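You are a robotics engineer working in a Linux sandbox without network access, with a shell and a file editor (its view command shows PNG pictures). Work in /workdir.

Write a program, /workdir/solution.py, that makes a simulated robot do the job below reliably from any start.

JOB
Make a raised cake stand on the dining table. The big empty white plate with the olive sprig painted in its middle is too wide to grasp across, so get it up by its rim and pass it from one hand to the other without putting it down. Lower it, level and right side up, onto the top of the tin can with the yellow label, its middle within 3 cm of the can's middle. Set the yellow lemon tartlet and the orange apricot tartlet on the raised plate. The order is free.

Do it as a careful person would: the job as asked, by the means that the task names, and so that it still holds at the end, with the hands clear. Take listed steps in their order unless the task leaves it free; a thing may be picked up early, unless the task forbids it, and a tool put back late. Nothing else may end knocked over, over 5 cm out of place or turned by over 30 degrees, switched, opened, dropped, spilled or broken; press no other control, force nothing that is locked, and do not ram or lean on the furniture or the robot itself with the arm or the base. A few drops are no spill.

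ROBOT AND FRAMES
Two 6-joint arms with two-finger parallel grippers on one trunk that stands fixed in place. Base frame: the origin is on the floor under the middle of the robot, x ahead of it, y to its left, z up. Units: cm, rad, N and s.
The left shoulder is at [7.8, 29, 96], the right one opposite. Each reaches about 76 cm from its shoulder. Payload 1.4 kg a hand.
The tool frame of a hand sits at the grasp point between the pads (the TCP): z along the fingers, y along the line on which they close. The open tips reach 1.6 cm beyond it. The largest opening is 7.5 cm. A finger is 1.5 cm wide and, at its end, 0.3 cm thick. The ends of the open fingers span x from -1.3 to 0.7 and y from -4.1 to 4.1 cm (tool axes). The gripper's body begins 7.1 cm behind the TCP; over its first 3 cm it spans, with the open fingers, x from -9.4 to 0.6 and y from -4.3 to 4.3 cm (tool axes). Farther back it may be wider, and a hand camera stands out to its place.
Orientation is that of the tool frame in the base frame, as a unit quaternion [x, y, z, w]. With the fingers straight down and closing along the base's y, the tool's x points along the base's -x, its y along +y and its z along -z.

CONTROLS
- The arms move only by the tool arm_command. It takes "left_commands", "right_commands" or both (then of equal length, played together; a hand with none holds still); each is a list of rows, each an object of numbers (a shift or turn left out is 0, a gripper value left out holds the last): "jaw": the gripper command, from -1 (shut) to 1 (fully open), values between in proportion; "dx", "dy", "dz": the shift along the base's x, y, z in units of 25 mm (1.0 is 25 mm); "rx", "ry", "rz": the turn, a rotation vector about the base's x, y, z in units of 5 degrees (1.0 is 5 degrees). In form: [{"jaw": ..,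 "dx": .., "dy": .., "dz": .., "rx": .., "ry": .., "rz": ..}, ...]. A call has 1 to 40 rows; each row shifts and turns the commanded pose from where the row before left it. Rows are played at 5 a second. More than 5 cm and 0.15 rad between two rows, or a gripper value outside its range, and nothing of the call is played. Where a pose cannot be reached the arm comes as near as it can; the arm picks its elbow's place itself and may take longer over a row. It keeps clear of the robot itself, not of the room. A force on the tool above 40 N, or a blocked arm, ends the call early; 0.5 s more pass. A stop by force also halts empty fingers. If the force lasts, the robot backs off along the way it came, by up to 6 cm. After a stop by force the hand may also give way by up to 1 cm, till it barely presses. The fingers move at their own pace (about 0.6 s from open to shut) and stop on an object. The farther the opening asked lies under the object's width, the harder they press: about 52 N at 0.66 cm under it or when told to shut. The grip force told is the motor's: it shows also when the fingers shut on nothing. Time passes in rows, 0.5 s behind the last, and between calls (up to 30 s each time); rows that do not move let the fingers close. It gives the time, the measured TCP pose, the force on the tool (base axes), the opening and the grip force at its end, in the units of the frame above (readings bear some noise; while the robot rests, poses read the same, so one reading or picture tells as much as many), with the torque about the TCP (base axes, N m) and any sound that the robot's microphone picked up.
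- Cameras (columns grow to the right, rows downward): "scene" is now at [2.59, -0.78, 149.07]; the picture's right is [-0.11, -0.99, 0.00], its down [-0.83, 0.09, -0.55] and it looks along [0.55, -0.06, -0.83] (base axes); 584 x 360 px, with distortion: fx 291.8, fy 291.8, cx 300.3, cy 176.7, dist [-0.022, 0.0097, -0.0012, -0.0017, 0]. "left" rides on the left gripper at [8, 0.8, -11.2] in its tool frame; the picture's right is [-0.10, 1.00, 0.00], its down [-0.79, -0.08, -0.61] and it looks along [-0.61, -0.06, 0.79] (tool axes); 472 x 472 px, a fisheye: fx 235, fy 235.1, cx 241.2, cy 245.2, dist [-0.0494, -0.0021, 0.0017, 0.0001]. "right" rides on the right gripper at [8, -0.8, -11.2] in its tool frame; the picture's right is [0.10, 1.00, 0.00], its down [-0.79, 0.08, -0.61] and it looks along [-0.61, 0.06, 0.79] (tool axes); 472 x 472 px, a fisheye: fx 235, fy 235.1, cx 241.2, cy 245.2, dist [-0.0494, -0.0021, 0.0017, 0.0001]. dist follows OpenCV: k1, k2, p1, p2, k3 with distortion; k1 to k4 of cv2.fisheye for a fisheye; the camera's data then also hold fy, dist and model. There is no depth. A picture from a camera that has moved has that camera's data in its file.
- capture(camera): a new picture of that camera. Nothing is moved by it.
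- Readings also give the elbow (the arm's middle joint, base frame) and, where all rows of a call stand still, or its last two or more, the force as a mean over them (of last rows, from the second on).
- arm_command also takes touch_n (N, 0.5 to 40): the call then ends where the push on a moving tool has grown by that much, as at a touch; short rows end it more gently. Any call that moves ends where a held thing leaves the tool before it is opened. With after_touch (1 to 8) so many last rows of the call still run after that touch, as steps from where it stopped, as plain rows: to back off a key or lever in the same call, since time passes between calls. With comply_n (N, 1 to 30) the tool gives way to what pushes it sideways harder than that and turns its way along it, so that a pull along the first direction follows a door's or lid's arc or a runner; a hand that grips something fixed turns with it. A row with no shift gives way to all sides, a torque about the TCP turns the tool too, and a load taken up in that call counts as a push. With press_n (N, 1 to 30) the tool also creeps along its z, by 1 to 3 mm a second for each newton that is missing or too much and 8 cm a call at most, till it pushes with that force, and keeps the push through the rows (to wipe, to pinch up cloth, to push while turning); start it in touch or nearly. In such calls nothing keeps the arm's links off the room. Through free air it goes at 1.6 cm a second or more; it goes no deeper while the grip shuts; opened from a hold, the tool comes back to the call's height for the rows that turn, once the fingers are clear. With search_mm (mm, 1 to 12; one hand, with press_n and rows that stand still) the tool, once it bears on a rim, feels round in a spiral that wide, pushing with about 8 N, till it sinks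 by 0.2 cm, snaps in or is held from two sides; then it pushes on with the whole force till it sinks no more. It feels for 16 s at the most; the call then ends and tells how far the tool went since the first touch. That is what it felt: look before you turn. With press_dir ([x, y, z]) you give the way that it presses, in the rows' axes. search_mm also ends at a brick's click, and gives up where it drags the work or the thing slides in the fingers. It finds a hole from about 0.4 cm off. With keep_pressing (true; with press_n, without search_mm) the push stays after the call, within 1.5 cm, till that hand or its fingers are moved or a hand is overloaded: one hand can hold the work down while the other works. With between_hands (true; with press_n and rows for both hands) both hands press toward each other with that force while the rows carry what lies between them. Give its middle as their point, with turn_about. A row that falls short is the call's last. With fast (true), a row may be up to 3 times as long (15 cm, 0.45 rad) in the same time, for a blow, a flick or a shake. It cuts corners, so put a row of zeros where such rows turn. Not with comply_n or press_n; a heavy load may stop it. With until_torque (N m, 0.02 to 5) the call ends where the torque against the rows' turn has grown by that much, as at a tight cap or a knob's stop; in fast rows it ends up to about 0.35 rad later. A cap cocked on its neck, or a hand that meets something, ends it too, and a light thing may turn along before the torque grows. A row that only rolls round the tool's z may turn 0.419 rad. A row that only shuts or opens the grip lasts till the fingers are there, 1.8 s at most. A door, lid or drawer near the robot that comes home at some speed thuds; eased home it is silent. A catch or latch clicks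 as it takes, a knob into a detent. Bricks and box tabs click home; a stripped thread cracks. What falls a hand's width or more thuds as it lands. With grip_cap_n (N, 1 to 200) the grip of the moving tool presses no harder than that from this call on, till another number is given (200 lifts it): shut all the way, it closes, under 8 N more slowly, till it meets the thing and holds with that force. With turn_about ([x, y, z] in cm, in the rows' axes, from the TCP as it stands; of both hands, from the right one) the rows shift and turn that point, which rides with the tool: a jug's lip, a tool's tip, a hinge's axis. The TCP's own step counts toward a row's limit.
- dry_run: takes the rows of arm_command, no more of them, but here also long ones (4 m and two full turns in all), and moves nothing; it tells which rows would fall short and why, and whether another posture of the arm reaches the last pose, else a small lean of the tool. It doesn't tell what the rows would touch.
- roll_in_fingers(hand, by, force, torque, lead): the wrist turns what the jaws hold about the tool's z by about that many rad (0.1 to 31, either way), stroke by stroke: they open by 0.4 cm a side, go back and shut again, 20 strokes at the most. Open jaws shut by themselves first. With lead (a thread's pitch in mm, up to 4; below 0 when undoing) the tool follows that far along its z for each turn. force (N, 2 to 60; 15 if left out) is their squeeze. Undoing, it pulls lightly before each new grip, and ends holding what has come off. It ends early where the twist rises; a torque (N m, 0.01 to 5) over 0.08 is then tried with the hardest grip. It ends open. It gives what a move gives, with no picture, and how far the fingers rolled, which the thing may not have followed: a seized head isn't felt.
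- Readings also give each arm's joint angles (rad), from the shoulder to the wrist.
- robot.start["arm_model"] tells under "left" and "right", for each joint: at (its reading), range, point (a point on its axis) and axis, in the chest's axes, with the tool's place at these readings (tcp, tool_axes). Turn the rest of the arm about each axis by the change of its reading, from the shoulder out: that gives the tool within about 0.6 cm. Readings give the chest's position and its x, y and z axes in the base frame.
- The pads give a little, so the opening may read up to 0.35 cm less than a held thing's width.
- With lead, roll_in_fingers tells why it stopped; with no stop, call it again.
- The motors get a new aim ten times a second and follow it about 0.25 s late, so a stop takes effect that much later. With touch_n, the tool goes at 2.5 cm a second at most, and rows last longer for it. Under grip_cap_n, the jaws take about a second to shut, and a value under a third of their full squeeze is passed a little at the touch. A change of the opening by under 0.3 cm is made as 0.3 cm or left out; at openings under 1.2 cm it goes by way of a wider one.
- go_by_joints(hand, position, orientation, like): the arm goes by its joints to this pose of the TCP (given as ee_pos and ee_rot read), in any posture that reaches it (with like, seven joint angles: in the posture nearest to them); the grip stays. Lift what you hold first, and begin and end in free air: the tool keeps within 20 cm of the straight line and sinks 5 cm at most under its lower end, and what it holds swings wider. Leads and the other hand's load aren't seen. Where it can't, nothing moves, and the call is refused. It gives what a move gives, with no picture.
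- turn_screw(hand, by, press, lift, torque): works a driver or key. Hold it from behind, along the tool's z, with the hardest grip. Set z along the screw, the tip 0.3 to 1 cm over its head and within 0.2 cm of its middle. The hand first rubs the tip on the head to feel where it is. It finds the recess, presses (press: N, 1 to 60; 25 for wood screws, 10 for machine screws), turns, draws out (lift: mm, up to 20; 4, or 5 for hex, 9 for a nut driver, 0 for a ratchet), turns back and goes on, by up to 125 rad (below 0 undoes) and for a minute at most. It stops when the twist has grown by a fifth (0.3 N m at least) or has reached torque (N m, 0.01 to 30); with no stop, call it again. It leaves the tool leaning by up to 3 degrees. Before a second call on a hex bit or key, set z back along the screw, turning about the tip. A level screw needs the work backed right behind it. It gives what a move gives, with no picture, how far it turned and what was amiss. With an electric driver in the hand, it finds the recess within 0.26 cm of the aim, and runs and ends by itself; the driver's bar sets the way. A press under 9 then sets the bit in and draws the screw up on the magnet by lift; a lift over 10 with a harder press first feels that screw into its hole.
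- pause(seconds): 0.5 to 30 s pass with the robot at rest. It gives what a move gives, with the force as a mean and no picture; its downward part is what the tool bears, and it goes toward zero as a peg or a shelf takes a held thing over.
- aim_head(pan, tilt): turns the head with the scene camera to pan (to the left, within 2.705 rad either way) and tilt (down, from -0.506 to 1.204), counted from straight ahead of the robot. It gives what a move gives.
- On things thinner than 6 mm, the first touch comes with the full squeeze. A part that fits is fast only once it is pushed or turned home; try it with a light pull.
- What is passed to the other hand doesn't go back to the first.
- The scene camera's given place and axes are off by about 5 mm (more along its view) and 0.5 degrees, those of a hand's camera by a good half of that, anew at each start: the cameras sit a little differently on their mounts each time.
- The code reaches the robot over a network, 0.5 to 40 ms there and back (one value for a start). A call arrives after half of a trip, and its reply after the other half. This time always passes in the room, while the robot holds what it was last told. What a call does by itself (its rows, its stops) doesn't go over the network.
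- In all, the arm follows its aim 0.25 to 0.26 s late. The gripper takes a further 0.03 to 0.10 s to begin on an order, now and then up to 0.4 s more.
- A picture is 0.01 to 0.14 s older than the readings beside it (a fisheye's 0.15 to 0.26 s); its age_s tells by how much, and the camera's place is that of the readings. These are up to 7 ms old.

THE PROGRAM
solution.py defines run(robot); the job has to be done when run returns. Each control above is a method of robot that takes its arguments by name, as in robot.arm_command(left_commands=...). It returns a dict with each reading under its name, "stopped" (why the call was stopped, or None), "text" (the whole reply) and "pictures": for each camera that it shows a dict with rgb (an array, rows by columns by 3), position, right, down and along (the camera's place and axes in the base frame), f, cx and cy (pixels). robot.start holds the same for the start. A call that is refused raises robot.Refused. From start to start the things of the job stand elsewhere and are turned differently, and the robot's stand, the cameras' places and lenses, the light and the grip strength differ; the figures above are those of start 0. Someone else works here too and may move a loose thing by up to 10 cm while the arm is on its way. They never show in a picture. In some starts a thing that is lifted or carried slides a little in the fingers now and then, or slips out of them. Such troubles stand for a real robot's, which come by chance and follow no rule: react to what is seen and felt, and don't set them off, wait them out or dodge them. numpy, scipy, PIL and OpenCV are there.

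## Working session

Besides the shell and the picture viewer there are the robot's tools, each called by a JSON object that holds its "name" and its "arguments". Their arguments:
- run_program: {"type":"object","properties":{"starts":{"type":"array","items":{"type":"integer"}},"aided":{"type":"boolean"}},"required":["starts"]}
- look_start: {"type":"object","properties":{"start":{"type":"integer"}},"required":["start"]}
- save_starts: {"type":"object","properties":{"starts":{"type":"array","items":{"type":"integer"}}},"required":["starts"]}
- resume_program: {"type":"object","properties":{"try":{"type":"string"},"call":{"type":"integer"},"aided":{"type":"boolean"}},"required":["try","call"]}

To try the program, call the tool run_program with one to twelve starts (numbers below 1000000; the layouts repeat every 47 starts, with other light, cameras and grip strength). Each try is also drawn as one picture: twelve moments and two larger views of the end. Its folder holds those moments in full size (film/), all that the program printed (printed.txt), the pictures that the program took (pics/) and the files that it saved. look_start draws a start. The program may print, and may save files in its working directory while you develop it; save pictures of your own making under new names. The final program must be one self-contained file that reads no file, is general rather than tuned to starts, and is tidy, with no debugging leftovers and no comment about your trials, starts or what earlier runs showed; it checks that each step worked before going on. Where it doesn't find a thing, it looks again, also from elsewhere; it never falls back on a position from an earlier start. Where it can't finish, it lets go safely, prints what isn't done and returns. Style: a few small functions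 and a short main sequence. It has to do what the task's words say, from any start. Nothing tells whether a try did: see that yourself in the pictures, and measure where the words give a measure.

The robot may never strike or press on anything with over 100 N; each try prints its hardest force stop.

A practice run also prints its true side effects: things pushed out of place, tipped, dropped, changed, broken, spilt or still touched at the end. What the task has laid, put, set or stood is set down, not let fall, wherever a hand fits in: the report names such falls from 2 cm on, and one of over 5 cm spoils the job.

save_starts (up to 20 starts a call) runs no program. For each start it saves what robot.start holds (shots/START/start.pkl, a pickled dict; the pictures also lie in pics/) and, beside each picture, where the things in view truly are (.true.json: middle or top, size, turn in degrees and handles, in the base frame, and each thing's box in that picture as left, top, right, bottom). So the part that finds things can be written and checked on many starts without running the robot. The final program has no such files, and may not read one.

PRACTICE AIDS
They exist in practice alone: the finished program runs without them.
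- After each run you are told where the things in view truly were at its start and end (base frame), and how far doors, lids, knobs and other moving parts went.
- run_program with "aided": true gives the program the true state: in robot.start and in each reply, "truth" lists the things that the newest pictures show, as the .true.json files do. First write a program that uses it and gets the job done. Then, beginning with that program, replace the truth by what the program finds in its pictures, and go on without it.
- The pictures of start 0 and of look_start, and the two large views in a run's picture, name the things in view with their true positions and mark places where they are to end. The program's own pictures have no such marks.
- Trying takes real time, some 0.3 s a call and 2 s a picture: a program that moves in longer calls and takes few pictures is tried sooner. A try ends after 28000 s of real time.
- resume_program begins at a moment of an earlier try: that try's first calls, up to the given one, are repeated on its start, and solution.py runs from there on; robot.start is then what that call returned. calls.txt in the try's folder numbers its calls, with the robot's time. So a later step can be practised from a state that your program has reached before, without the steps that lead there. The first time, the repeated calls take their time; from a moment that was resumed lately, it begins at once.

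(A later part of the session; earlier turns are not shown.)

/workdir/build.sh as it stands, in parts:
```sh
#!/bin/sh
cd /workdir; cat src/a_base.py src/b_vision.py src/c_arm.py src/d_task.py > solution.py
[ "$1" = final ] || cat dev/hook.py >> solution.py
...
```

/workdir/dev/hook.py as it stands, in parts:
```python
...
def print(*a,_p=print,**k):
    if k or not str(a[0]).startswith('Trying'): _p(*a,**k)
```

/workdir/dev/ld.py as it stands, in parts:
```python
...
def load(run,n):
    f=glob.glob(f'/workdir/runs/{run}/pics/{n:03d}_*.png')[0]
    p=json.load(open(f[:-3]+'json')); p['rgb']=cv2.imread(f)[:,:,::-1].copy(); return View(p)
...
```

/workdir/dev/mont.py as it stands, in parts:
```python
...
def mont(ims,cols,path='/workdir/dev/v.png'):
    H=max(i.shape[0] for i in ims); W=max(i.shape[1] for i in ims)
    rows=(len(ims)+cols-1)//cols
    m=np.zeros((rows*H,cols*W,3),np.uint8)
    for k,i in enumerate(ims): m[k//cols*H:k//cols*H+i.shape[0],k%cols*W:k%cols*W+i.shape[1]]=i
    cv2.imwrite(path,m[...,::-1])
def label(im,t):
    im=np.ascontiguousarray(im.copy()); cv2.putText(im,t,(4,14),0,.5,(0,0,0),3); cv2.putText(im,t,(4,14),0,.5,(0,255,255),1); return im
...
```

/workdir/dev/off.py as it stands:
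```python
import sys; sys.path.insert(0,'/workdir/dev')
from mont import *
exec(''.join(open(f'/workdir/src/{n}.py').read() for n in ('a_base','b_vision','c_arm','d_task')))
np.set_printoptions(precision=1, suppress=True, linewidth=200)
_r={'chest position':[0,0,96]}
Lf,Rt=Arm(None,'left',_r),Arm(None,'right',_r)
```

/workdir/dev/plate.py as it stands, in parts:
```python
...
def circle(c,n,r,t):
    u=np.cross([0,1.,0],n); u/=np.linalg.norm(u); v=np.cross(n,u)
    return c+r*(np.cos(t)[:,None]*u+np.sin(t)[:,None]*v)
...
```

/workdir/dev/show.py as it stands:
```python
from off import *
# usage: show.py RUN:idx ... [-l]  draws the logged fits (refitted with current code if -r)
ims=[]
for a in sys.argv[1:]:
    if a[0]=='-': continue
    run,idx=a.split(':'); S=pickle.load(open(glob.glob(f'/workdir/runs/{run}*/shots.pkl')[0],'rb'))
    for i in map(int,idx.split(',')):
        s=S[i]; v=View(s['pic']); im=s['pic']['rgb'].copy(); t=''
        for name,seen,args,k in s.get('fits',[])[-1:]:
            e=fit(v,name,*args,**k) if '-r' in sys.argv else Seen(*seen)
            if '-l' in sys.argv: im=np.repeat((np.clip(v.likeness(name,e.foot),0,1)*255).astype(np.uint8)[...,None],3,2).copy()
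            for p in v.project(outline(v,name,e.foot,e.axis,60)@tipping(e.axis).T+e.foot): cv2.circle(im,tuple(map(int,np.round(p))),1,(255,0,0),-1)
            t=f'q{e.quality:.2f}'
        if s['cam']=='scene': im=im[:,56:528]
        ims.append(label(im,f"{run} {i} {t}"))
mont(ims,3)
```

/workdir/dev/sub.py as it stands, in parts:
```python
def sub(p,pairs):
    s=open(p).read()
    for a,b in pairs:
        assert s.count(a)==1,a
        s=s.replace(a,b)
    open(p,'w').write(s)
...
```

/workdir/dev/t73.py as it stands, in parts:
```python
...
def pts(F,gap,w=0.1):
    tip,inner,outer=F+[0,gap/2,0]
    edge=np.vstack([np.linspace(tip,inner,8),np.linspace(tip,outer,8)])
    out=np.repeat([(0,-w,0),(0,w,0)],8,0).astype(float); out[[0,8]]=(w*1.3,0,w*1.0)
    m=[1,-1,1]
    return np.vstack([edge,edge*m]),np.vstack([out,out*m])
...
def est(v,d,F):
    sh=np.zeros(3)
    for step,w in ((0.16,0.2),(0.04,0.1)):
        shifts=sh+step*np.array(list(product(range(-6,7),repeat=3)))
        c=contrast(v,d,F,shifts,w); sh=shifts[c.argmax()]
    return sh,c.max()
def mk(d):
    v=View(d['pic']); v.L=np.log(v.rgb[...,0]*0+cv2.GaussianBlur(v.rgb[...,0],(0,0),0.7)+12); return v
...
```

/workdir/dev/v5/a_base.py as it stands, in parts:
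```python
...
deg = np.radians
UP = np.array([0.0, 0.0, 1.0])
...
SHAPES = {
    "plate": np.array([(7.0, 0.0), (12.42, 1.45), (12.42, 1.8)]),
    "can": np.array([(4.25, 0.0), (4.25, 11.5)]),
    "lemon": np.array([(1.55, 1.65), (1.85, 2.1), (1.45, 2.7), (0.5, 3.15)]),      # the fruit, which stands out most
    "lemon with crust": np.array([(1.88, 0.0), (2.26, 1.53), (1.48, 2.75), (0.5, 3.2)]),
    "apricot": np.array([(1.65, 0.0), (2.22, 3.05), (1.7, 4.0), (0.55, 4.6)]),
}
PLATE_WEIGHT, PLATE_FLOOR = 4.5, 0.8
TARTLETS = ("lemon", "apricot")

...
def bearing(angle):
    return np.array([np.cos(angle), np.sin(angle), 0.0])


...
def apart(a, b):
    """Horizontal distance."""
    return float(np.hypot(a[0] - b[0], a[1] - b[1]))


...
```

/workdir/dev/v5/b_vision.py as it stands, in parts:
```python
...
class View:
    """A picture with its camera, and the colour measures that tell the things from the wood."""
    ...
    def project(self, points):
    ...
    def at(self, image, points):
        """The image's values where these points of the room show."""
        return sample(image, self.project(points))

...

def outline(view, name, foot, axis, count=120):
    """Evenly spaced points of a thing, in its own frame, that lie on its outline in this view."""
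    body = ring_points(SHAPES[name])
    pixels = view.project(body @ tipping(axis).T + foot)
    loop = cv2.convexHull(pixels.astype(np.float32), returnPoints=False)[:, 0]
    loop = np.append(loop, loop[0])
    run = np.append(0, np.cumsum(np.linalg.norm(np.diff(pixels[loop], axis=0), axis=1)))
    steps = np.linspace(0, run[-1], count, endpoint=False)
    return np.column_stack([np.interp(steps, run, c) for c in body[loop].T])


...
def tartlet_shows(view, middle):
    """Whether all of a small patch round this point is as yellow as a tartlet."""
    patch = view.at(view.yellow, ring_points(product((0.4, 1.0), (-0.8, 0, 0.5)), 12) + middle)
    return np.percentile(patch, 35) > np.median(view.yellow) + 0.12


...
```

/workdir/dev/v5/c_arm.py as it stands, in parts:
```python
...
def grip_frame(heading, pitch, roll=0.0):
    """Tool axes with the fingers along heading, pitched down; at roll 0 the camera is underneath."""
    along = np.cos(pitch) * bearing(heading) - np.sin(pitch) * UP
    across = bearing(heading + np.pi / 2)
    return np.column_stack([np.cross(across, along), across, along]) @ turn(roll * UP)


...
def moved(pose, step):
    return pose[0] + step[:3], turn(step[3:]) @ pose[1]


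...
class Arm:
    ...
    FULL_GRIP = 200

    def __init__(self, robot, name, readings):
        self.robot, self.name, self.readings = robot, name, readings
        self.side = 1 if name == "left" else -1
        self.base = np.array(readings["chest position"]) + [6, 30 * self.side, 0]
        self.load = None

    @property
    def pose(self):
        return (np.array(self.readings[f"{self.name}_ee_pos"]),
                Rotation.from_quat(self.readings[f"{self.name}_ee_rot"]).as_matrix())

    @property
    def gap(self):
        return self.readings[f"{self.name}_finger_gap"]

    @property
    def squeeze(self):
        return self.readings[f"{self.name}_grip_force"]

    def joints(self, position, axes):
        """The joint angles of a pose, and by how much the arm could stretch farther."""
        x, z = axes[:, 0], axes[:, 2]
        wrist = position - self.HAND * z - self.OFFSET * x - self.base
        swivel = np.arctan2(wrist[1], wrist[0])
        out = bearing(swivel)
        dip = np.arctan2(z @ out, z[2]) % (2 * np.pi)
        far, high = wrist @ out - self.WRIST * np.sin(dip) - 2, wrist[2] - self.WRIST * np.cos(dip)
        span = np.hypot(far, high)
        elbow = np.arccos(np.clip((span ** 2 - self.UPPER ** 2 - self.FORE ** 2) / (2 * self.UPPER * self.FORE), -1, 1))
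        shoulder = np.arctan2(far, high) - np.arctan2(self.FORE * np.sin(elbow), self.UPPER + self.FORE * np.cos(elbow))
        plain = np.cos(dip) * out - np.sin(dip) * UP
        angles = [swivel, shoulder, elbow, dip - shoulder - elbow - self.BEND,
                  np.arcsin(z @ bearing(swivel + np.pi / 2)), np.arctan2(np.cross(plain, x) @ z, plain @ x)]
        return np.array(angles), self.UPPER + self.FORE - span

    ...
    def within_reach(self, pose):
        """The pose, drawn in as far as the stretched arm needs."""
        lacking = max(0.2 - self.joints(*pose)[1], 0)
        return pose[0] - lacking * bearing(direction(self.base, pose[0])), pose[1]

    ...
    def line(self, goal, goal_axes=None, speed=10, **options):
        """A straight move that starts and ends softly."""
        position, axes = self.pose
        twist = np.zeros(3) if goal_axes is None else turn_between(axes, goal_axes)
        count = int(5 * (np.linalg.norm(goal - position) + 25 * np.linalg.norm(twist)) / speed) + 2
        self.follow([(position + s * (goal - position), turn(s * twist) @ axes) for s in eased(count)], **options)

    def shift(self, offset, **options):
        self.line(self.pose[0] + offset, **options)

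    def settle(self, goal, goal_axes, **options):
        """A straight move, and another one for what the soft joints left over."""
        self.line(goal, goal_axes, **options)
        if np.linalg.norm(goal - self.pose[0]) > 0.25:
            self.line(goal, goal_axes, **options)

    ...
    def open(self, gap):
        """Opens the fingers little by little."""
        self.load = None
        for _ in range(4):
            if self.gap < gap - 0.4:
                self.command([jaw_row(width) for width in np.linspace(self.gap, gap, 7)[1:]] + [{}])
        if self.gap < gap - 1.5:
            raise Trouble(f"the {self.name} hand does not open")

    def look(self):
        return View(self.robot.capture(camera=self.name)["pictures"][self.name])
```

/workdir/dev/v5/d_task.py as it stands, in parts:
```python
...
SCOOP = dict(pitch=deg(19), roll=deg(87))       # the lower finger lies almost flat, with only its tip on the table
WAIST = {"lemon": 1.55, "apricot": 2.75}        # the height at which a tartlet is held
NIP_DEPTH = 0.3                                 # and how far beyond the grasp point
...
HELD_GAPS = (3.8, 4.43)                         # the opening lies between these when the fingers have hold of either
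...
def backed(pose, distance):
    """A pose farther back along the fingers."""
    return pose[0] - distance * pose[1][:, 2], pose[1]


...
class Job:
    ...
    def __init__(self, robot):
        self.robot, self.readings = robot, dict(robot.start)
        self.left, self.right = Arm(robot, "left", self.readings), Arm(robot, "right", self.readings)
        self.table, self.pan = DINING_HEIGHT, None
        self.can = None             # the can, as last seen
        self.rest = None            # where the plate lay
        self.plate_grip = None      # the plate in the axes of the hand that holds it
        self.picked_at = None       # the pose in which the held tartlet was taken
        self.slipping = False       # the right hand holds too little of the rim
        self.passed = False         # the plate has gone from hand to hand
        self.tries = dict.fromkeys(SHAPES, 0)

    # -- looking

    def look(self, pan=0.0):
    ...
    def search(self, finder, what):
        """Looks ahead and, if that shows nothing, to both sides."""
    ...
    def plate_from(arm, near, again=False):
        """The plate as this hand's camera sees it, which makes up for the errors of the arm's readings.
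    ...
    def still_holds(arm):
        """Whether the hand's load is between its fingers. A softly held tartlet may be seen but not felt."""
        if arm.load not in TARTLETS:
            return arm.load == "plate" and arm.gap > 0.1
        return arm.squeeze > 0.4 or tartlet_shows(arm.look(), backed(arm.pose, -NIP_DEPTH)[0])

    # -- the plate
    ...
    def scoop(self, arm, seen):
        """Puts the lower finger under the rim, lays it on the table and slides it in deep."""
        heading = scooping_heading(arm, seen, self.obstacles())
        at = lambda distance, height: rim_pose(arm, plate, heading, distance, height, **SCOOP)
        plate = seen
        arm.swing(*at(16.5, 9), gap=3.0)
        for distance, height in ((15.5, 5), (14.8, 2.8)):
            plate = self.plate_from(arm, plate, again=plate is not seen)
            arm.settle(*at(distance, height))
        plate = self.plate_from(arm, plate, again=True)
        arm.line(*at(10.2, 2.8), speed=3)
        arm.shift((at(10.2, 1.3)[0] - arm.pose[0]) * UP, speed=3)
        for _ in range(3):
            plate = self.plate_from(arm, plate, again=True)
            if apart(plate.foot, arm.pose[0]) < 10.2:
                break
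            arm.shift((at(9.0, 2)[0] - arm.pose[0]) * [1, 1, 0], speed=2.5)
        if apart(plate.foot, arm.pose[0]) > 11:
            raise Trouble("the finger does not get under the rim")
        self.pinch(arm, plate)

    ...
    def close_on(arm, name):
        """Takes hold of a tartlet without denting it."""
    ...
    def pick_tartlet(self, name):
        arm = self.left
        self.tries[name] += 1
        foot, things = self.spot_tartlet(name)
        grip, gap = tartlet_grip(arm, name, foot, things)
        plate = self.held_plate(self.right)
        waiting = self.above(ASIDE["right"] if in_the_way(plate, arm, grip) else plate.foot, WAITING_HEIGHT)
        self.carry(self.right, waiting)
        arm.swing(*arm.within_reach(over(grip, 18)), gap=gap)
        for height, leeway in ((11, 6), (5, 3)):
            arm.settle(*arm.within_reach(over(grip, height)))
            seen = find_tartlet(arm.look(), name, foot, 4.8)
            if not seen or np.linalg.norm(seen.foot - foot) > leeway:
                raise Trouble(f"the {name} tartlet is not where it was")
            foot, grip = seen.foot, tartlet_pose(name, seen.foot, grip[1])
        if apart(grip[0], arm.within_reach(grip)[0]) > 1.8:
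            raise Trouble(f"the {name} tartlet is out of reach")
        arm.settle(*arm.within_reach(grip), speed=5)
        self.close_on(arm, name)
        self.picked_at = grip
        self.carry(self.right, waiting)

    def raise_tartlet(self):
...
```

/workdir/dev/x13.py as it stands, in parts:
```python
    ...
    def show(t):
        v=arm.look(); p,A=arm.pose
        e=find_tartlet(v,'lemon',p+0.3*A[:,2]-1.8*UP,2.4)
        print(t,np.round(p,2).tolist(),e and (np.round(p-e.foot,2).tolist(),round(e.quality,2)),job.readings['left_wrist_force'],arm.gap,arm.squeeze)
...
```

```bash
cd /workdir && grep -v "fit plate" runs/070_start2057/log.txt | sed -n '1,58p' | cut -c1-170; cd dev; python3 show.py 070_start2057:3,4,5 
```

```text
#2 withdraw:921<clear_hands:930 t3 l [ 25.6   9.1 102.5] [-104   90 -104] F[-1 -1 -2] g7.51 0N 
#3 withdraw:923<clear_hands:930 t10 l [ 22.1  49.1 102.7] [28 80 -1] F[2 2 0] g7.51 0N 
#5 search:604<lift_plate:760 PIC0 scene [din [ 52.4 -37.3  76.5] 0] [can [72.3 -9.1 76.5] 0] [lem [47.4 -0.1 76.5] 0] [apr [62.9 26.5 76.5] 0]
      fit can [71.4 -9.6 78.3] ax[0. 0.] q0.84
#6 scoop:702<lift_plate:764 t17 r [ 36.9 -45.1  87.5] [25 20 87] F[-1  0  2] g3.0 0N 
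#7 scoop:704<lift_plate:764 PIC1 right
#8 scoop:705<lift_plate:764 t19 r [ 37.2 -44.8  82.5] [25 19 84] F[-2 -1  3] g3.0 0N 
#9 scoop:704<lift_plate:764 PIC2 right
#10 scoop:705<lift_plate:764 t21 r [ 37.7 -44.2  80.3] [25 18 84] F[-1 -1  1] g3.0 0N 
#11 scoop:706<lift_plate:764 PIC3 right
#12 scoop:707<lift_plate:764 t24 r [ 41.4 -42.2  79.9] [25 19 86] F[-2  0  1] g3.0 1N 
#13 scoop:708<lift_plate:764 t25 r [ 41.7 -42.3  79.1] [25 19 85] F[-2 -1  3] g3.0 0N 
#14 scoop:710<lift_plate:764 PIC4 right [din [ 52.5 -37.3  76.5] 0]
#15 scoop:713<lift_plate:764 t27 r [ 42.  -42.   79.2] [24 19 88] F[-18  -6   7] g3.0 0N 
#16 scoop:710<lift_plate:764 PIC5 right
#17 scoop:713<lift_plate:764 t29 r [ 42.1 -41.8  79.2] [24 19 90] F[-29 -10  11] g3.0 1N 
#18 scoop:710<lift_plate:764 PIC6 right
#19 scoop:713<lift_plate:764 t31 r [ 41.9 -41.5  79.3] [26 18 92] F[-1 -2  1] g3.0 0N stopped in row 3 (right hand): the force on the tool passed its limit at 40 N (the r
!!!! TROUBLE the right arm stopped in row 3 (right hand): the force on the tool passed its limit at 40 N (the readings are from after the stop); the commanded pose is now
#21 withdraw:919<clear_hands:930 t35 r [ 35.4 -44.9  81.3] [24 19 91] F[ 2 -1 -3] g3.0 0N  NOTE stops so far: 1, the hardest at 40 N
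#22 withdraw:921<clear_hands:930 t39 r [ 28.7 -47.8 105.2] [25 19 92] F[ 1  1 -2] g3.0 0N  NOTE stops so far: 1, the hardest at 40 N
#23 withdraw:923<clear_hands:930 t44 r [ 21.9 -49.1 102.3] [-25  80   5] F[-2  2 -2] g3.0 0N  NOTE stops so far: 1, the hardest at 40 N
#24 search:604<lift_plate:760 PIC7 scene
      fit can [71.4 -9.6 78.3] ax[0. 0.] q0.82
#25 scoop:702<lift_plate:764 t49 r [ 37.1 -45.1  87.7] [25 20 86] F[-1 -1  2] g3.0 0N  NOTE stops so far: 1, the hardest at 40 N
#26 scoop:704<lift_plate:764 PIC8 right
#27 scoop:705<lift_plate:764 t51 r [ 37.3 -44.8  82.6] [25 19 85] F[-1  1  2] g3.0 0N  NOTE stops so far: 1, the hardest at 40 N
#28 scoop:704<lift_plate:764 PIC9 right
#29 scoop:705<lift_plate:764 t52 r [ 37.8 -44.1  80.5] [25 18 85] F[-1  0  3] g3.0 0N  NOTE stops so far: 1, the hardest at 40 N
#30 scoop:705<lift_plate:764 t54 r [ 37.8 -44.1  80.2] [25 18 85] F[0 1 1] g3.0 0N  NOTE stops so far: 1, the hardest at 40 N
#31 scoop:706<lift_plate:764 PIC10 right
#32 scoop:707<lift_plate:764 t56 r [ 41.5 -42.5  80.1] [24 20 85] F[-4 -1  1] g3.0 1N  NOTE stops so far: 1, the hardest at 40 N
#33 scoop:708<lift_plate:764 t58 r [ 41.8 -42.5  79.2] [25 19 84] F[-5  0  5] g3.0 0N  NOTE stops so far: 1, the hardest at 40 N
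#34 scoop:710<lift_plate:764 PIC11 right [din [ 52.8 -37.1  76.5] 0]
#35 scoop:713<lift_plate:764 t60 r [ 42.1 -42.2  79.2] [24 19 88] F[-22  -6  10] g3.0 0N  NOTE stops so far: 1, the hardest at 40 N
#36 scoop:710<lift_plate:764 PIC12 right
#37 scoop:713<lift_plate:764 t62 r [ 42.  -41.7  79.5] [26 19 91] F[-1 -1  1] g3.0 1N stopped in row 5 (right hand): the force on the tool passed its limit at 44 N (the r
!!!! TROUBLE the right arm stopped in row 5 (right hand): the force on the tool passed its limit at 44 N (the readings are from after the stop); the commanded pose is now
#39 withdraw:919<clear_hands:930 t66 r [ 35.5 -45.1  81.3] [24 19 91] F[ 1  0 -2] g3.0 0N  NOTE stops so far: 2, the hardest at 44 N
#40 withdraw:921<clear_hands:930 t70 r [ 28.7 -48.1 105.2] [25 20 91] F[ 1  2 -2] g3.0 0N  NOTE stops so far: 2, the hardest at 44 N
#41 withdraw:923<clear_hands:930 t75 r [ 22.  -49.  102.2] [-24  80   6] F[-1 -1 -1] g3.0 0N  NOTE stops so far: 2, the hardest at 44 N
#42 search:604<lift_plate:760 PIC13 scene
      fit can [71.3 -9.6 78.3] ax[0. 0.] q0.80
#43 scoop:702<lift_plate:764 t80 r [ 37.4 -45.1  88. ] [24 20 86] F[-1 -1  3] g3.0 0N  NOTE stops so far: 2, the hardest at 44 N
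#44 scoop:704<lift_plate:764 PIC14 right
#45 scoop:705<lift_plate:764 t82 r [ 37.6 -44.6  82.4] [25 19 85] F[-1  0  3] g3.0 0N  NOTE stops so far: 2, the hardest at 44 N
#46 scoop:704<lift_plate:764 PIC15 right
#47 scoop:705<lift_plate:764 t84 r [ 38.2 -44.   80.3] [25 18 85] F[-2  0  1] g3.0 0N  NOTE stops so far: 2, the hardest at 44 N
#48 scoop:706<lift_plate:764 PIC16 right
#49 scoop:707<lift_plate:764 t87 r [ 42.  -42.2  80. ] [25 20 85] F[-3  0  1] g3.0 0N  NOTE stops so far: 2, the hardest at 44 N
#50 scoop:708<lift_plate:764 t88 r [ 42.2 -42.3  79.4] [25 19 84] F[-3  1  3] g3.0 0N  NOTE stops so far: 2, the hardest at 44 N
#51 scoop:710<lift_plate:764 PIC17 right [din [ 53.  -37.1  76.5] 0]
#52 scoop:713<lift_plate:764 t90 r [ 43.4 -41.4  79.5] [25 19 85] F[-4 -1  4] g3.0 0N  NOTE stops so far: 2, the hardest at 44 N
#53 scoop:710<lift_plate:764 PIC18 right
#54 pinch:692<scoop:716 t92 r [ 43.8 -41.4  79.8] [25 17 84] F[-2 -1  2] g0.33 50N  NOTE stops so far: 2, the hardest at 44 N
#55 hoist:736<lift_plate:765 t95 r [ 42.4 -41.5  84.3] [25 14 86] F[ 2 -1 -7] g0.33 50N  NOTE stops so far: 2, the hardest at 44 N
#56 carry:677<hoist:738 PIC19 scene [din [ 52.4 -37.1  81.6] 4]
#57 carry:685<hoist:738 t98 r [ 42.5 -41.1  95.7] [19 10 84] F[ 1 -2 -8] g0.33 50N  NOTE stops so far: 2, the hardest at 44 N
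```

View /workdir/dev/v.png

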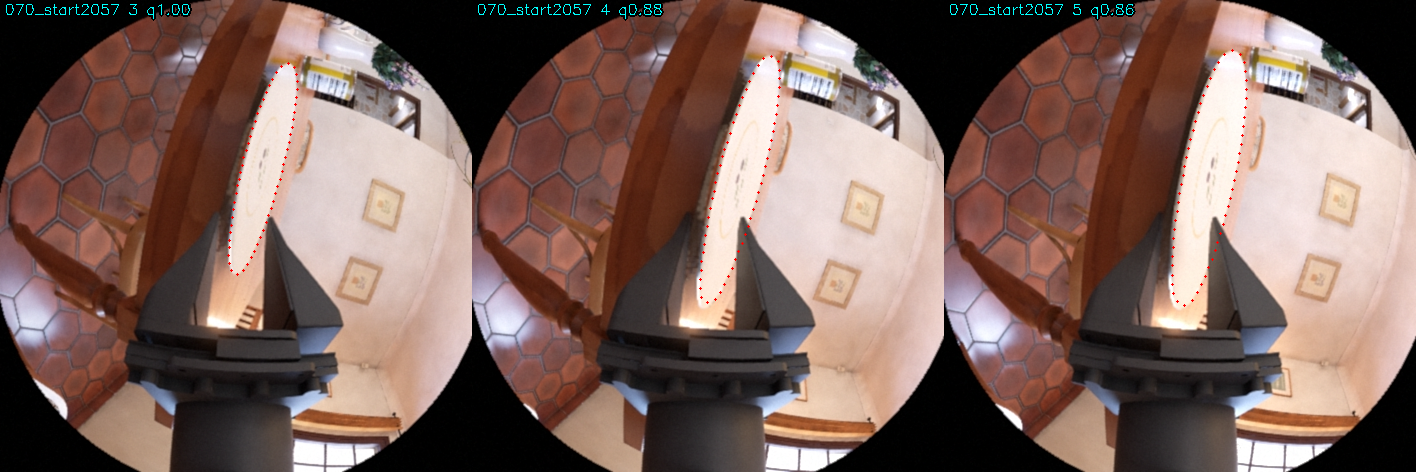

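```bash
cd /workdir && python3 - <<'EOF'
import re,glob,numpy as np
out=[]
for d in sorted(glob.glob('runs/0[4-7]*_*/log.txt')):
    f=[np.hypot(*np.array(m.split(),float)[:2]) for m in re.findall(r'scoop:\d+<lift_plate:\d+ t\d+ r .*? F\[(.*?)\]',open(d).read())]
    if f: out.append((round(max(f)),d[5:18]))
print(len(out),sorted(out)[::-1][:25])
EOF
```

```text
93 [(31, '070_start2057'), (22, '059_start2027'), (7, '070_start2055'), (7, '064_start2041'), (7, '064_start2039'), (7, '059_start2032'), (6, '070_start2064'), (6, '070_start2063'), (6, '070_start2062'), (6, '070_start2058'), (6, '065_start2051'), (6, '065_start2050'), (6, '065_start2041'), (6, '065_start2035'), (6, '065_start2026'), (6, '064_start2042'), (6, '064_start2038'), (6, '064_start2034'), (6, '059_start2031'), (6, '059_start2022'), (6, '057_start2021'), (6, '057_start2018'), (6, '057_start2015'), (6, '057_start2013'), (6, '056_start2012')]
```

```bash
cd /workdir/dev && cat > t75.py <<'EOF'
from t73 import *
import re
F=np.array([(0.5,0.14,1.6),(-1.8,0,0.5),(0.4,0.93,-1.5)])
vec=lambda s:np.array(s.split(),float)
rows=[]
for d in sorted(sum([glob.glob(f'/workdir/runs/{r}_*') for r in sys.argv[1:]],[])):
    E=[(est(mk(x),x,F)[0],x) for x in D if x['run']==d[-13:] and 'pick_t' in x['tag']]
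    sh=np.median([e[0] for e in E],0) if E else np.zeros(3)
    L=open(d+'/log.txt').read().split('\n'); f=None; last=None
    for i,l in enumerate(L):
        m=re.match(r'\s+fit (lemon with crust) \[(.*?)\].*q(.*)',l)
        if m: f=vec(m[2]); q=m[3]
        if 'fit apricot' in l: f=None
        m=re.match(r'#\d+ pick_tartlet.* l \[(.*?)\] \[(.*?)\] F\[(.*?)\] g(\d\.\d+) (\d+)N',l)
        if m and f is not None:
            if float(m[4])<5:
                h,p=np.radians(vec(m[2])[:2]); ff=f+grip_frame(h,p)@sh; pos=vec(m[1])
                nxt=' '.join(re.findall(r' (g\d\.\d+ \d+N)',x)[0] for x in L[i+1:i+40] if re.search(r'(raise|place)_tartlet.* l \[',x))[:70]
                rows.append((round((pos-ff)[2],2),f"{d[-13:]} along {(pos-ff)@bearing(h):5.2f} z {(pos-ff)[2]:.2f} (raw {(pos-f)[2]:.2f}) q{q} Fz{last} g{m[4]} {m[5]}N | {nxt}")); f=None
            else: last=vec(m[3])[2]
for r in sorted(rows): print(r[1])
EOF
python3 t75.py 065 070
```

```text
070_start2057 along -0.12 z 1.57 (raw 1.90) q0.88 Fz2.0 g4.29 5N | g4.29 5N g4.29 6N g4.29 5N g4.29 5N g4.29 5N g4.29 5N g4.29 6N g5.81 0
065_start2043 along  0.02 z 1.63 (raw 1.70) q0.78 Fz2.0 g4.28 7N | g4.37 3N g4.37 3N g4.37 3N g4.37 3N g4.37 3N g4.37 3N g4.37 3N g4.37 3
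070_start2055 along -0.07 z 1.64 (raw 1.80) q0.81 Fz7.0 g4.31 8N | g4.31 8N g4.31 8N g4.31 8N g4.31 8N g4.31 8N g4.31 8N g4.31 8N g5.83 0
070_start2060 along -0.24 z 1.64 (raw 1.70) q0.71 Fz4.0 g4.3 5N | g4.3 5N g4.3 5N g4.3 6N g4.3 6N g4.3 6N g4.3 5N g4.3 5N g4.3 6N g5.8 0
065_start2041 along -0.97 z 1.66 (raw 1.70) q0.66 Fz2.0 g4.29 5N | g4.29 5N g4.29 4N g4.29 4N g4.29 5N g4.29 5N g4.29 4N g4.29 5N g4.29 4
065_start2046 along  0.33 z 1.67 (raw 2.10) q0.85 Fz11.0 g4.25 5N | g4.25 5N g4.25 5N g4.25 4N g4.25 6N g4.25 5N g4.25 6N g4.25 5N g4.25 5
065_start2049 along -0.51 z 1.68 (raw 1.60) q0.88 Fz3.0 g4.28 5N | g4.28 6N g4.28 5N g4.28 5N g4.28 5N g4.28 6N g4.28 5N g4.28 5N g4.28 5
070_start2054 along -0.18 z 1.68 (raw 1.70) q0.74 Fz3.0 g4.29 5N | g4.29 4N g4.29 4N g4.29 5N g4.29 5N g4.29 5N g4.29 4N g5.88 0N g5.88 0
065_start2052 along  0.11 z 1.71 (raw 1.70) q0.64 Fz2.0 g4.28 5N | g4.28 4N g4.28 4N g4.28 4N g4.28 5N g4.28 4N g4.28 4N g4.28 4N g4.28 5
065_start2053 along -0.49 z 1.72 (raw 1.90) q0.71 Fz1.0 g4.44 3N | g4.44 2N g4.44 3N g4.44 2N g4.44 2N g4.44 2N g4.44 2N g4.44 3N g4.44 2
070_start2056 along -0.31 z 1.72 (raw 1.70) q0.88 Fz4.0 g4.32 6N | g4.32 6N g4.28 5N g4.28 5N g4.28 4N g4.28 4N g4.28 4N g5.9 0N g5.9 0N 
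070_start2058 along -0.28 z 1.74 (raw 1.70) q0.72 Fz3.0 g4.33 7N | g4.33 7N g4.33 6N g4.33 7N g4.33 7N g4.33 6N g4.33 6N g4.33 7N g5.9 0N
070_start2062 along -0.28 z 1.79 (raw 1.90) q0.77 Fz1.0 g4.32 5N | g4.32 6N g4.32 5N g4.32 5N g4.32 5N g4.32 5N g4.32 5N g4.32 5N g5.82 0
065_start2035 along -0.07 z 1.86 (raw 2.10) q0.82 Fz1.0 g4.28 5N | g4.28 5N g4.28 5N g4.28 5N g4.28 4N g4.28 4N g4.28 5N g4.28 4N g5.59 0
065_start2045 along -0.41 z 1.95 (raw 1.90) q0.71 Fz2.0 g4.34 6N | g4.34 6N g4.34 5N g4.34 6N g4.34 5N g4.34 5N g4.34 5N g4.34 5N g4.34 5
070_start2061 along -0.12 z 1.97 (raw 1.90) q0.77 Fz3.0 g4.29 5N | g4.29 4N g4.29 5N g4.29 5N g4.29 5N g4.29 5N g4.29 5N g4.29 4N g4.29 5
065_start2047 along  0.43 z 2.01 (raw 1.80) q0.87 Fz2.0 g4.28 5N | g4.28 5N g4.28 6N g4.28 5N g4.28 5N g4.28 5N g4.28 4N g4.28 4N g4.28 4
065_start2050 along -0.05 z 2.01 (raw 2.30) q0.67 Fz3.0 g4.3 6N | g4.3 6N g4.3 6N g4.3 6N g4.3 6N g4.3 6N g4.3 6N g4.3 6N g4.3 6N g5.81 
070_start2064 along  0.08 z 2.02 (raw 1.90) q0.75 Fz1.0 g4.27 8N | g4.27 7N g4.27 8N g4.27 7N g4.27 8N g4.27 7N g4.27 7N g4.27 8N g4.27 7
065_start2051 along  0.08 z 2.08 (raw 1.90) q0.89 Fz2.0 g4.33 5N | g4.33 5N g4.33 5N g4.33 6N g4.33 6N g4.33 5N g4.33 6N g4.33 6N g5.82 0
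065_start2026 along  0.28 z 2.09 (raw 1.80) q0.79 Fz1.0 g4.53 1N | 
065_start2026 along  0.36 z 2.09 (raw 1.80) q0.75 Fz1.0 g4.43 3N | g4.43 2N g3.18 0N
070_start2064 along  0.25 z 2.12 (raw 2.00) q0.85 Fz1.0 g4.32 6N | g1.7 0N g0.0 10N g0.0 11N g0.0 11N g0.0 10N g0.0 11N g0.0 11N g0.0 11N
070_start2059 along  0.44 z 2.16 (raw 2.00) q0.69 Fz2.0 g4.29 5N | g4.29 5N g4.29 4N g4.29 5N g4.29 5N g4.29 5N g4.29 5N g4.29 5N g4.29 4
070_start2026 along  0.18 z 2.17 (raw 1.90) q0.82 Fz2.0 g4.43 4N | g4.43 4N g4.43 4N g4.43 4N g4.43 4N g4.43 4N g4.43 4N g4.43 4N g4.43 4
070_start2063 along -0.16 z 2.17 (raw 1.80) q0.86 Fz2.0 g4.22 7N | g4.22 7N g2.01 0N g0.0 6N g0.0 6N g0.0 6N g0.0 6N g0.0 6N g0.0 6N g0.0
070_start2026 along  0.39 z 2.18 (raw 1.90) q0.79 Fz2.0 g4.29 5N | g1.53 0N g0.0 42N g0.0 42N g0.0 42N g0.0 41N g0.0 42N g0.0 41N g0.0 42
065_start2026 along  0.47 z 2.19 (raw 1.90) q0.77 Fz2.0 g4.26 3N | g2.9 0N
070_start2063 along  0.02 z 2.47 (raw 2.10) q0.88 Fz2.0 g4.16 3N | g2.51 0N g0.0 31N g0.0 31N g0.0 32N g0.0 31N g0.0 31N g0.0 32N g0.0 31
070_start2063 along  0.68 z 2.87 (raw 2.50) q0.84 Fz2.0 g0.0 46N | g2.51 0N g0.0 31N g0.0 31N
```

```bash
cd /workdir/dev && ls ../runs/070_start2063/pics | head -5; ls ../shots | wc -l; cat > t76.py <<'EOF'
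from t73 import *
F=np.array([(0.5,0.14,1.6),(-1.8,0,0.5),(0.4,0.93,-1.5)])
M=np.array([[-.79,0,-.61],[0,1,0],[-.61,0,.79]]).T
for cam in ('left','right'):
    out=[];ims=[]
    for f in sorted(glob.glob('/workdir/shots/*/start.pkl')):
        st=pickle.load(open(f,'rb'))
        d=dict(pic=st['pictures'][cam],p=np.array(st[cam+'_ee_pos']),A=Rotation.from_quat(st[cam+'_ee_rot']).as_matrix(),g=st[cam+'_finger_gap'])
        v=mk(d); sh,c=est(v,d,F); out.append((*(sh@M),c,d['g'])); p,A=d['p'],d['A']
        c0=v.project(p+A@[0,0,1.6]).round().astype(int)-[100,30]
        im=cv2.resize(d['pic']['rgb'][c0[1]:c0[1]+90,c0[0]:c0[0]+200],None,fx=2,fy=2,interpolation=cv2.INTER_CUBIC)
        for q in pts(F,d['g'])[0]: cv2.circle(im,tuple(map(int,np.round((v.project(p+A@(q-sh))-c0+0.25)*2))),1,(255,0,0),-1)
        ims.append(label(im,f'{c:.2f} '+str((sh@M).round(2).tolist())))
    o=np.array(out); print(cam,len(o),o.mean(0).round(2).tolist(),o.std(0).round(2).tolist(),np.abs(o).max(0).round(2).tolist(),np.sort(o[:,3])[:8].round(2).tolist())
mont([ims[i] for i in np.argsort(o[:,3])[:12]],4)
EOF
python3 t76.py
```

```text
000_left.json
000_left.png
000_right.json
000_right.png
000_scene.json
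47
left 47 [0.03, -0.0, 0.09, 0.57, 7.5] [0.19, 0.18, 0.34, 0.08, 0.01] [0.38, 0.6, 1.04, 0.72, 7.52] [0.43, 0.45, 0.45, 0.47, 0.47, 0.48, 0.48, 0.48]
right 47 [0.06, 0.04, 0.06, 0.55, 7.5] [0.15, 0.18, 0.36, 0.07, 0.01] [0.36, 0.4, 1.15, 0.69, 7.52] [0.41, 0.42, 0.44, 0.44, 0.45, 0.46, 0.47, 0.47]
```

View /workdir/dev/v.png

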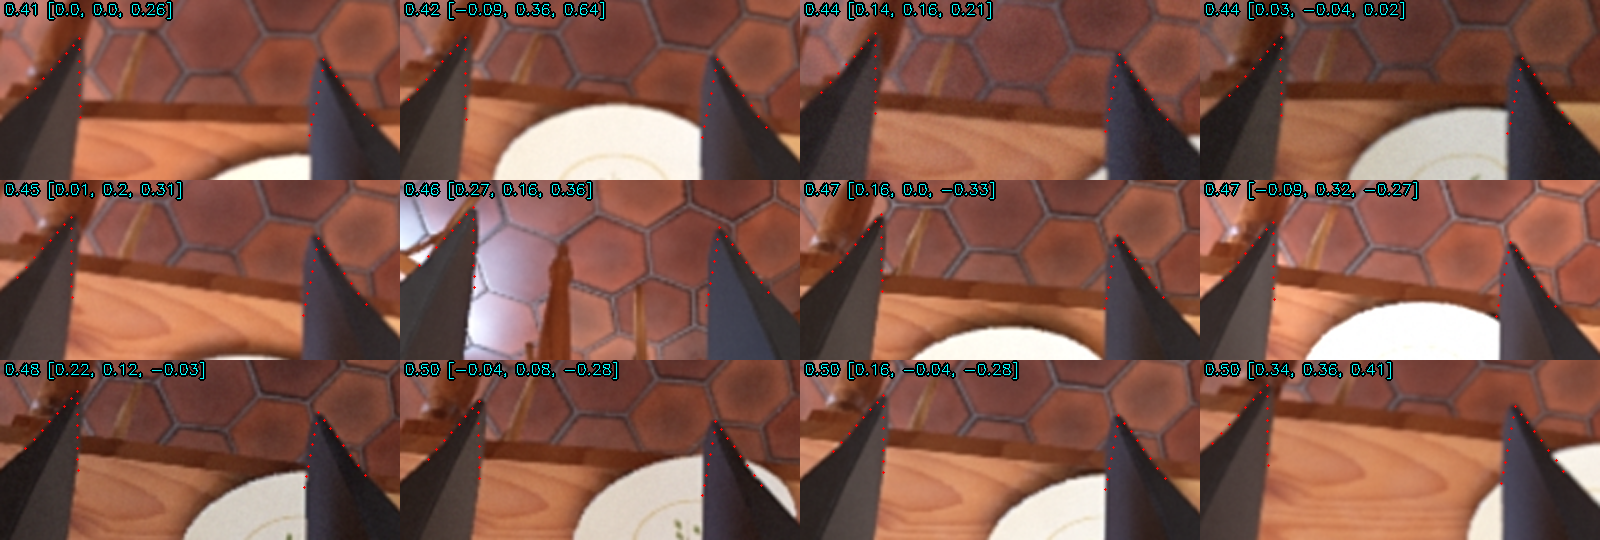

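```bash
cd /workdir && python3 - <<'EOF'
import pickle,glob,numpy as np
from scipy.spatial.transform import Rotation
for f in sorted(glob.glob('/workdir/shots/*/start.pkl'))[:4]:
    st=pickle.load(open(f,'rb'))
    for cam in ('left','right'):
        print(((np.array(st['pictures'][cam]['position'])-st[cam+'_ee_pos'])@Rotation.from_quat(st[cam+'_ee_rot']).as_matrix()).round(2),end=' ')
    print()
EOF
PYTHONPATH=dev python3 - <<'EOF'
from sub import *
sub('src/a_base.py',[('''PLATE_WEIGHT, PLATE_FLOOR = 4.5, 0.8
''','''# A fingertip's outline in the tool's axes, counted from its pad: the point, then the ends of its inner and outer edge.
FINGERTIP = np.array([(0.5, 0.14, 1.6), (-1.8, 0.0, 0.5), (0.4, 0.93, -1.5)])
PLATE_WEIGHT, PLATE_FLOOR = 4.5, 0.8
''')])
sub('src/b_vision.py',[('''def outline(view, name, foot, axis, count=120):''','''def mounting_error(view, pose, gap):
    """How far (tool axes) a hand's camera sits from its given place, judged by where the dark fingertips show."""
    point, inner, outer = FINGERTIP + [0, gap / 2, 0]
    edge = np.vstack([np.linspace(point, inner, 8), np.linspace(point, outer, 8)])
    outward = np.repeat([(1.3, 0, 1), (0, -1, 0), (1.3, 0, 1), (0, 1, 0)], (1, 7, 1, 7), axis=0)
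    image, error = np.log(cv2.GaussianBlur(view.rgb[..., 0], (0, 0), 0.7) + 12), np.zeros(3)
    for step, width in ((0.16, 0.2), (0.04, 0.1)):
        errors = error + step * np.array(list(product(range(-6, 7), repeat=3)))
        sides = [np.vstack([side, side * [1, -1, 1]]) for side in (edge + width * outward, edge - width * outward)]
        outside, inside = (view.at(image, pose[0] + (side - errors[:, None]) @ pose[1].T) for side in sides)
        contrast = np.clip(outside - inside, -0.2, 0.8).mean(axis=1)
        error = errors[contrast.argmax()]
    return error if contrast.max() > 0.35 else None


def outline(view, name, foot, axis, count=120):''')])
sub('src/c_arm.py',[('''        self.load = None

    @property
    def pose''','''        self.load, self.mounting_errors = None, []

    @property
    def pose'''),
('''    def look(self):
        return View(self.robot.capture(camera=self.name)["pictures"][self.name])''',
'''    def look(self):
        """The hand camera's view. Each sight of the wide-open fingers tells better where the camera sits."""
        self.readings.update(self.robot.capture(camera=self.name))
        view = View(self.readings["pictures"][self.name])
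        error = mounting_error(view, self.pose, self.gap) if self.gap > 6 else None
        if error is not None:
            self.mounting_errors.append(error)
        view.place += self.pose[1] @ np.median(self.mounting_errors or [np.zeros(3)], axis=0)
        return view'''),
('''    def joints(self, position, axes):''','''    @property
    def drag(self):
        """The horizontal force on the hand."""
        return np.hypot(*self.readings[f"{self.name}_wrist_force"][:2])

    def joints(self, position, axes):'''),
])
sub('src/d_task.py',[('"lemon": 1.55, "apricot": 2.75}        #','"lemon": 1.4, "apricot": 2.75}         #'),
('''        self.tries = dict.fromkeys(SHAPES, 0)
''','''        self.tries = dict.fromkeys(SHAPES, 0)
        for arm in (self.left, self.right):
            arm.look()
'''),
('''        for _ in range(3):
            plate = self.plate_from(arm, plate, again=True)
            if apart(plate.foot, arm.pose[0]) < 10.2:
                break
            arm.shift((at(9.0, 2)[0] - arm.pose[0]) * [1, 1, 0], speed=2.5)
''','''        for _ in range(4):
            plate = self.plate_from(arm, plate, again=True)
            if apart(plate.foot, arm.pose[0]) < 10.2:
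                break
            inward = (at(9.0, 2)[0] - arm.pose[0]) * [1, 1, 0]
            arm.shift(inward, speed=2.5)
            if arm.drag > 12:       # a steeper hand does not catch on the table's edge
                arm.line(*moved(arm.pose, np.append(0.4 * UP - inward, deg(3) * bearing(heading + np.pi / 2))), speed=4)
'''),
('''        return arm.squeeze > 0.4 or tartlet_shows(arm.look(), backed(arm.pose, -NIP_DEPTH)[0])
''','''        middle = backed(arm.pose, -NIP_DEPTH)[0]
        return arm.gap > HELD_GAPS[0] and (arm.squeeze > 0.4 or tartlet_shows(arm.look(), middle))
'''),
('''        arm.settle(*arm.within_reach(grip), speed=5)
        self.close_on(arm, name)
''','''        arm.settle(*arm.within_reach(grip), speed=5)
        if arm.pose[0][2] > grip[0][2] + 0.2:
            arm.shift((grip[0] - arm.pose[0]) * UP, speed=3)
        self.close_on(arm, name)
'''),
])
EOF
./build.sh; awk 'length>120' src/*.py; python3 - <<'EOF'
import re
print(open('/workdir/runs/071_start2063/calls.txt').read()[-600:])
EOF
```

```text
[  7.95   0.81 -11.11] [  7.93  -0.82 -11.15] 
[  7.93   0.84 -11.12] [  7.93  -0.82 -11.14] 
[  7.93   0.85 -11.11] [  7.95  -0.82 -11.12] 
[  7.91   0.84 -11.15] [  7.95  -0.81 -11.14] 
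 53.9 s capture
41 56.2 s arm_command
42 63.8 s arm_command
43 65.2 s pause
44 67.4 s arm_command
45 71.5 s arm_command
46 76.8 s arm_command
47 76.8 s capture
48 76.9 s capture
49 77.3 s capture
50 77.4 s capture
51 83.5 s arm_command
52 85.2 s arm_command
53 86.3 s arm_command
54 86.3 s capture
55 88.0 s arm_command
56 89.1 s arm_command
57 89.1 s capture
58 91.5 s arm_command
59 91.5 s capture
60 93.0 s arm_command
61 93.0 s capture
62 94.4 s arm_command
63 94.4 s capture
64 95.8 s arm_command
65 95.8 s capture
66 97.3 s arm_command
67 97.3 s capture
68 98.7 s arm_command
69 98.7 s capture
```

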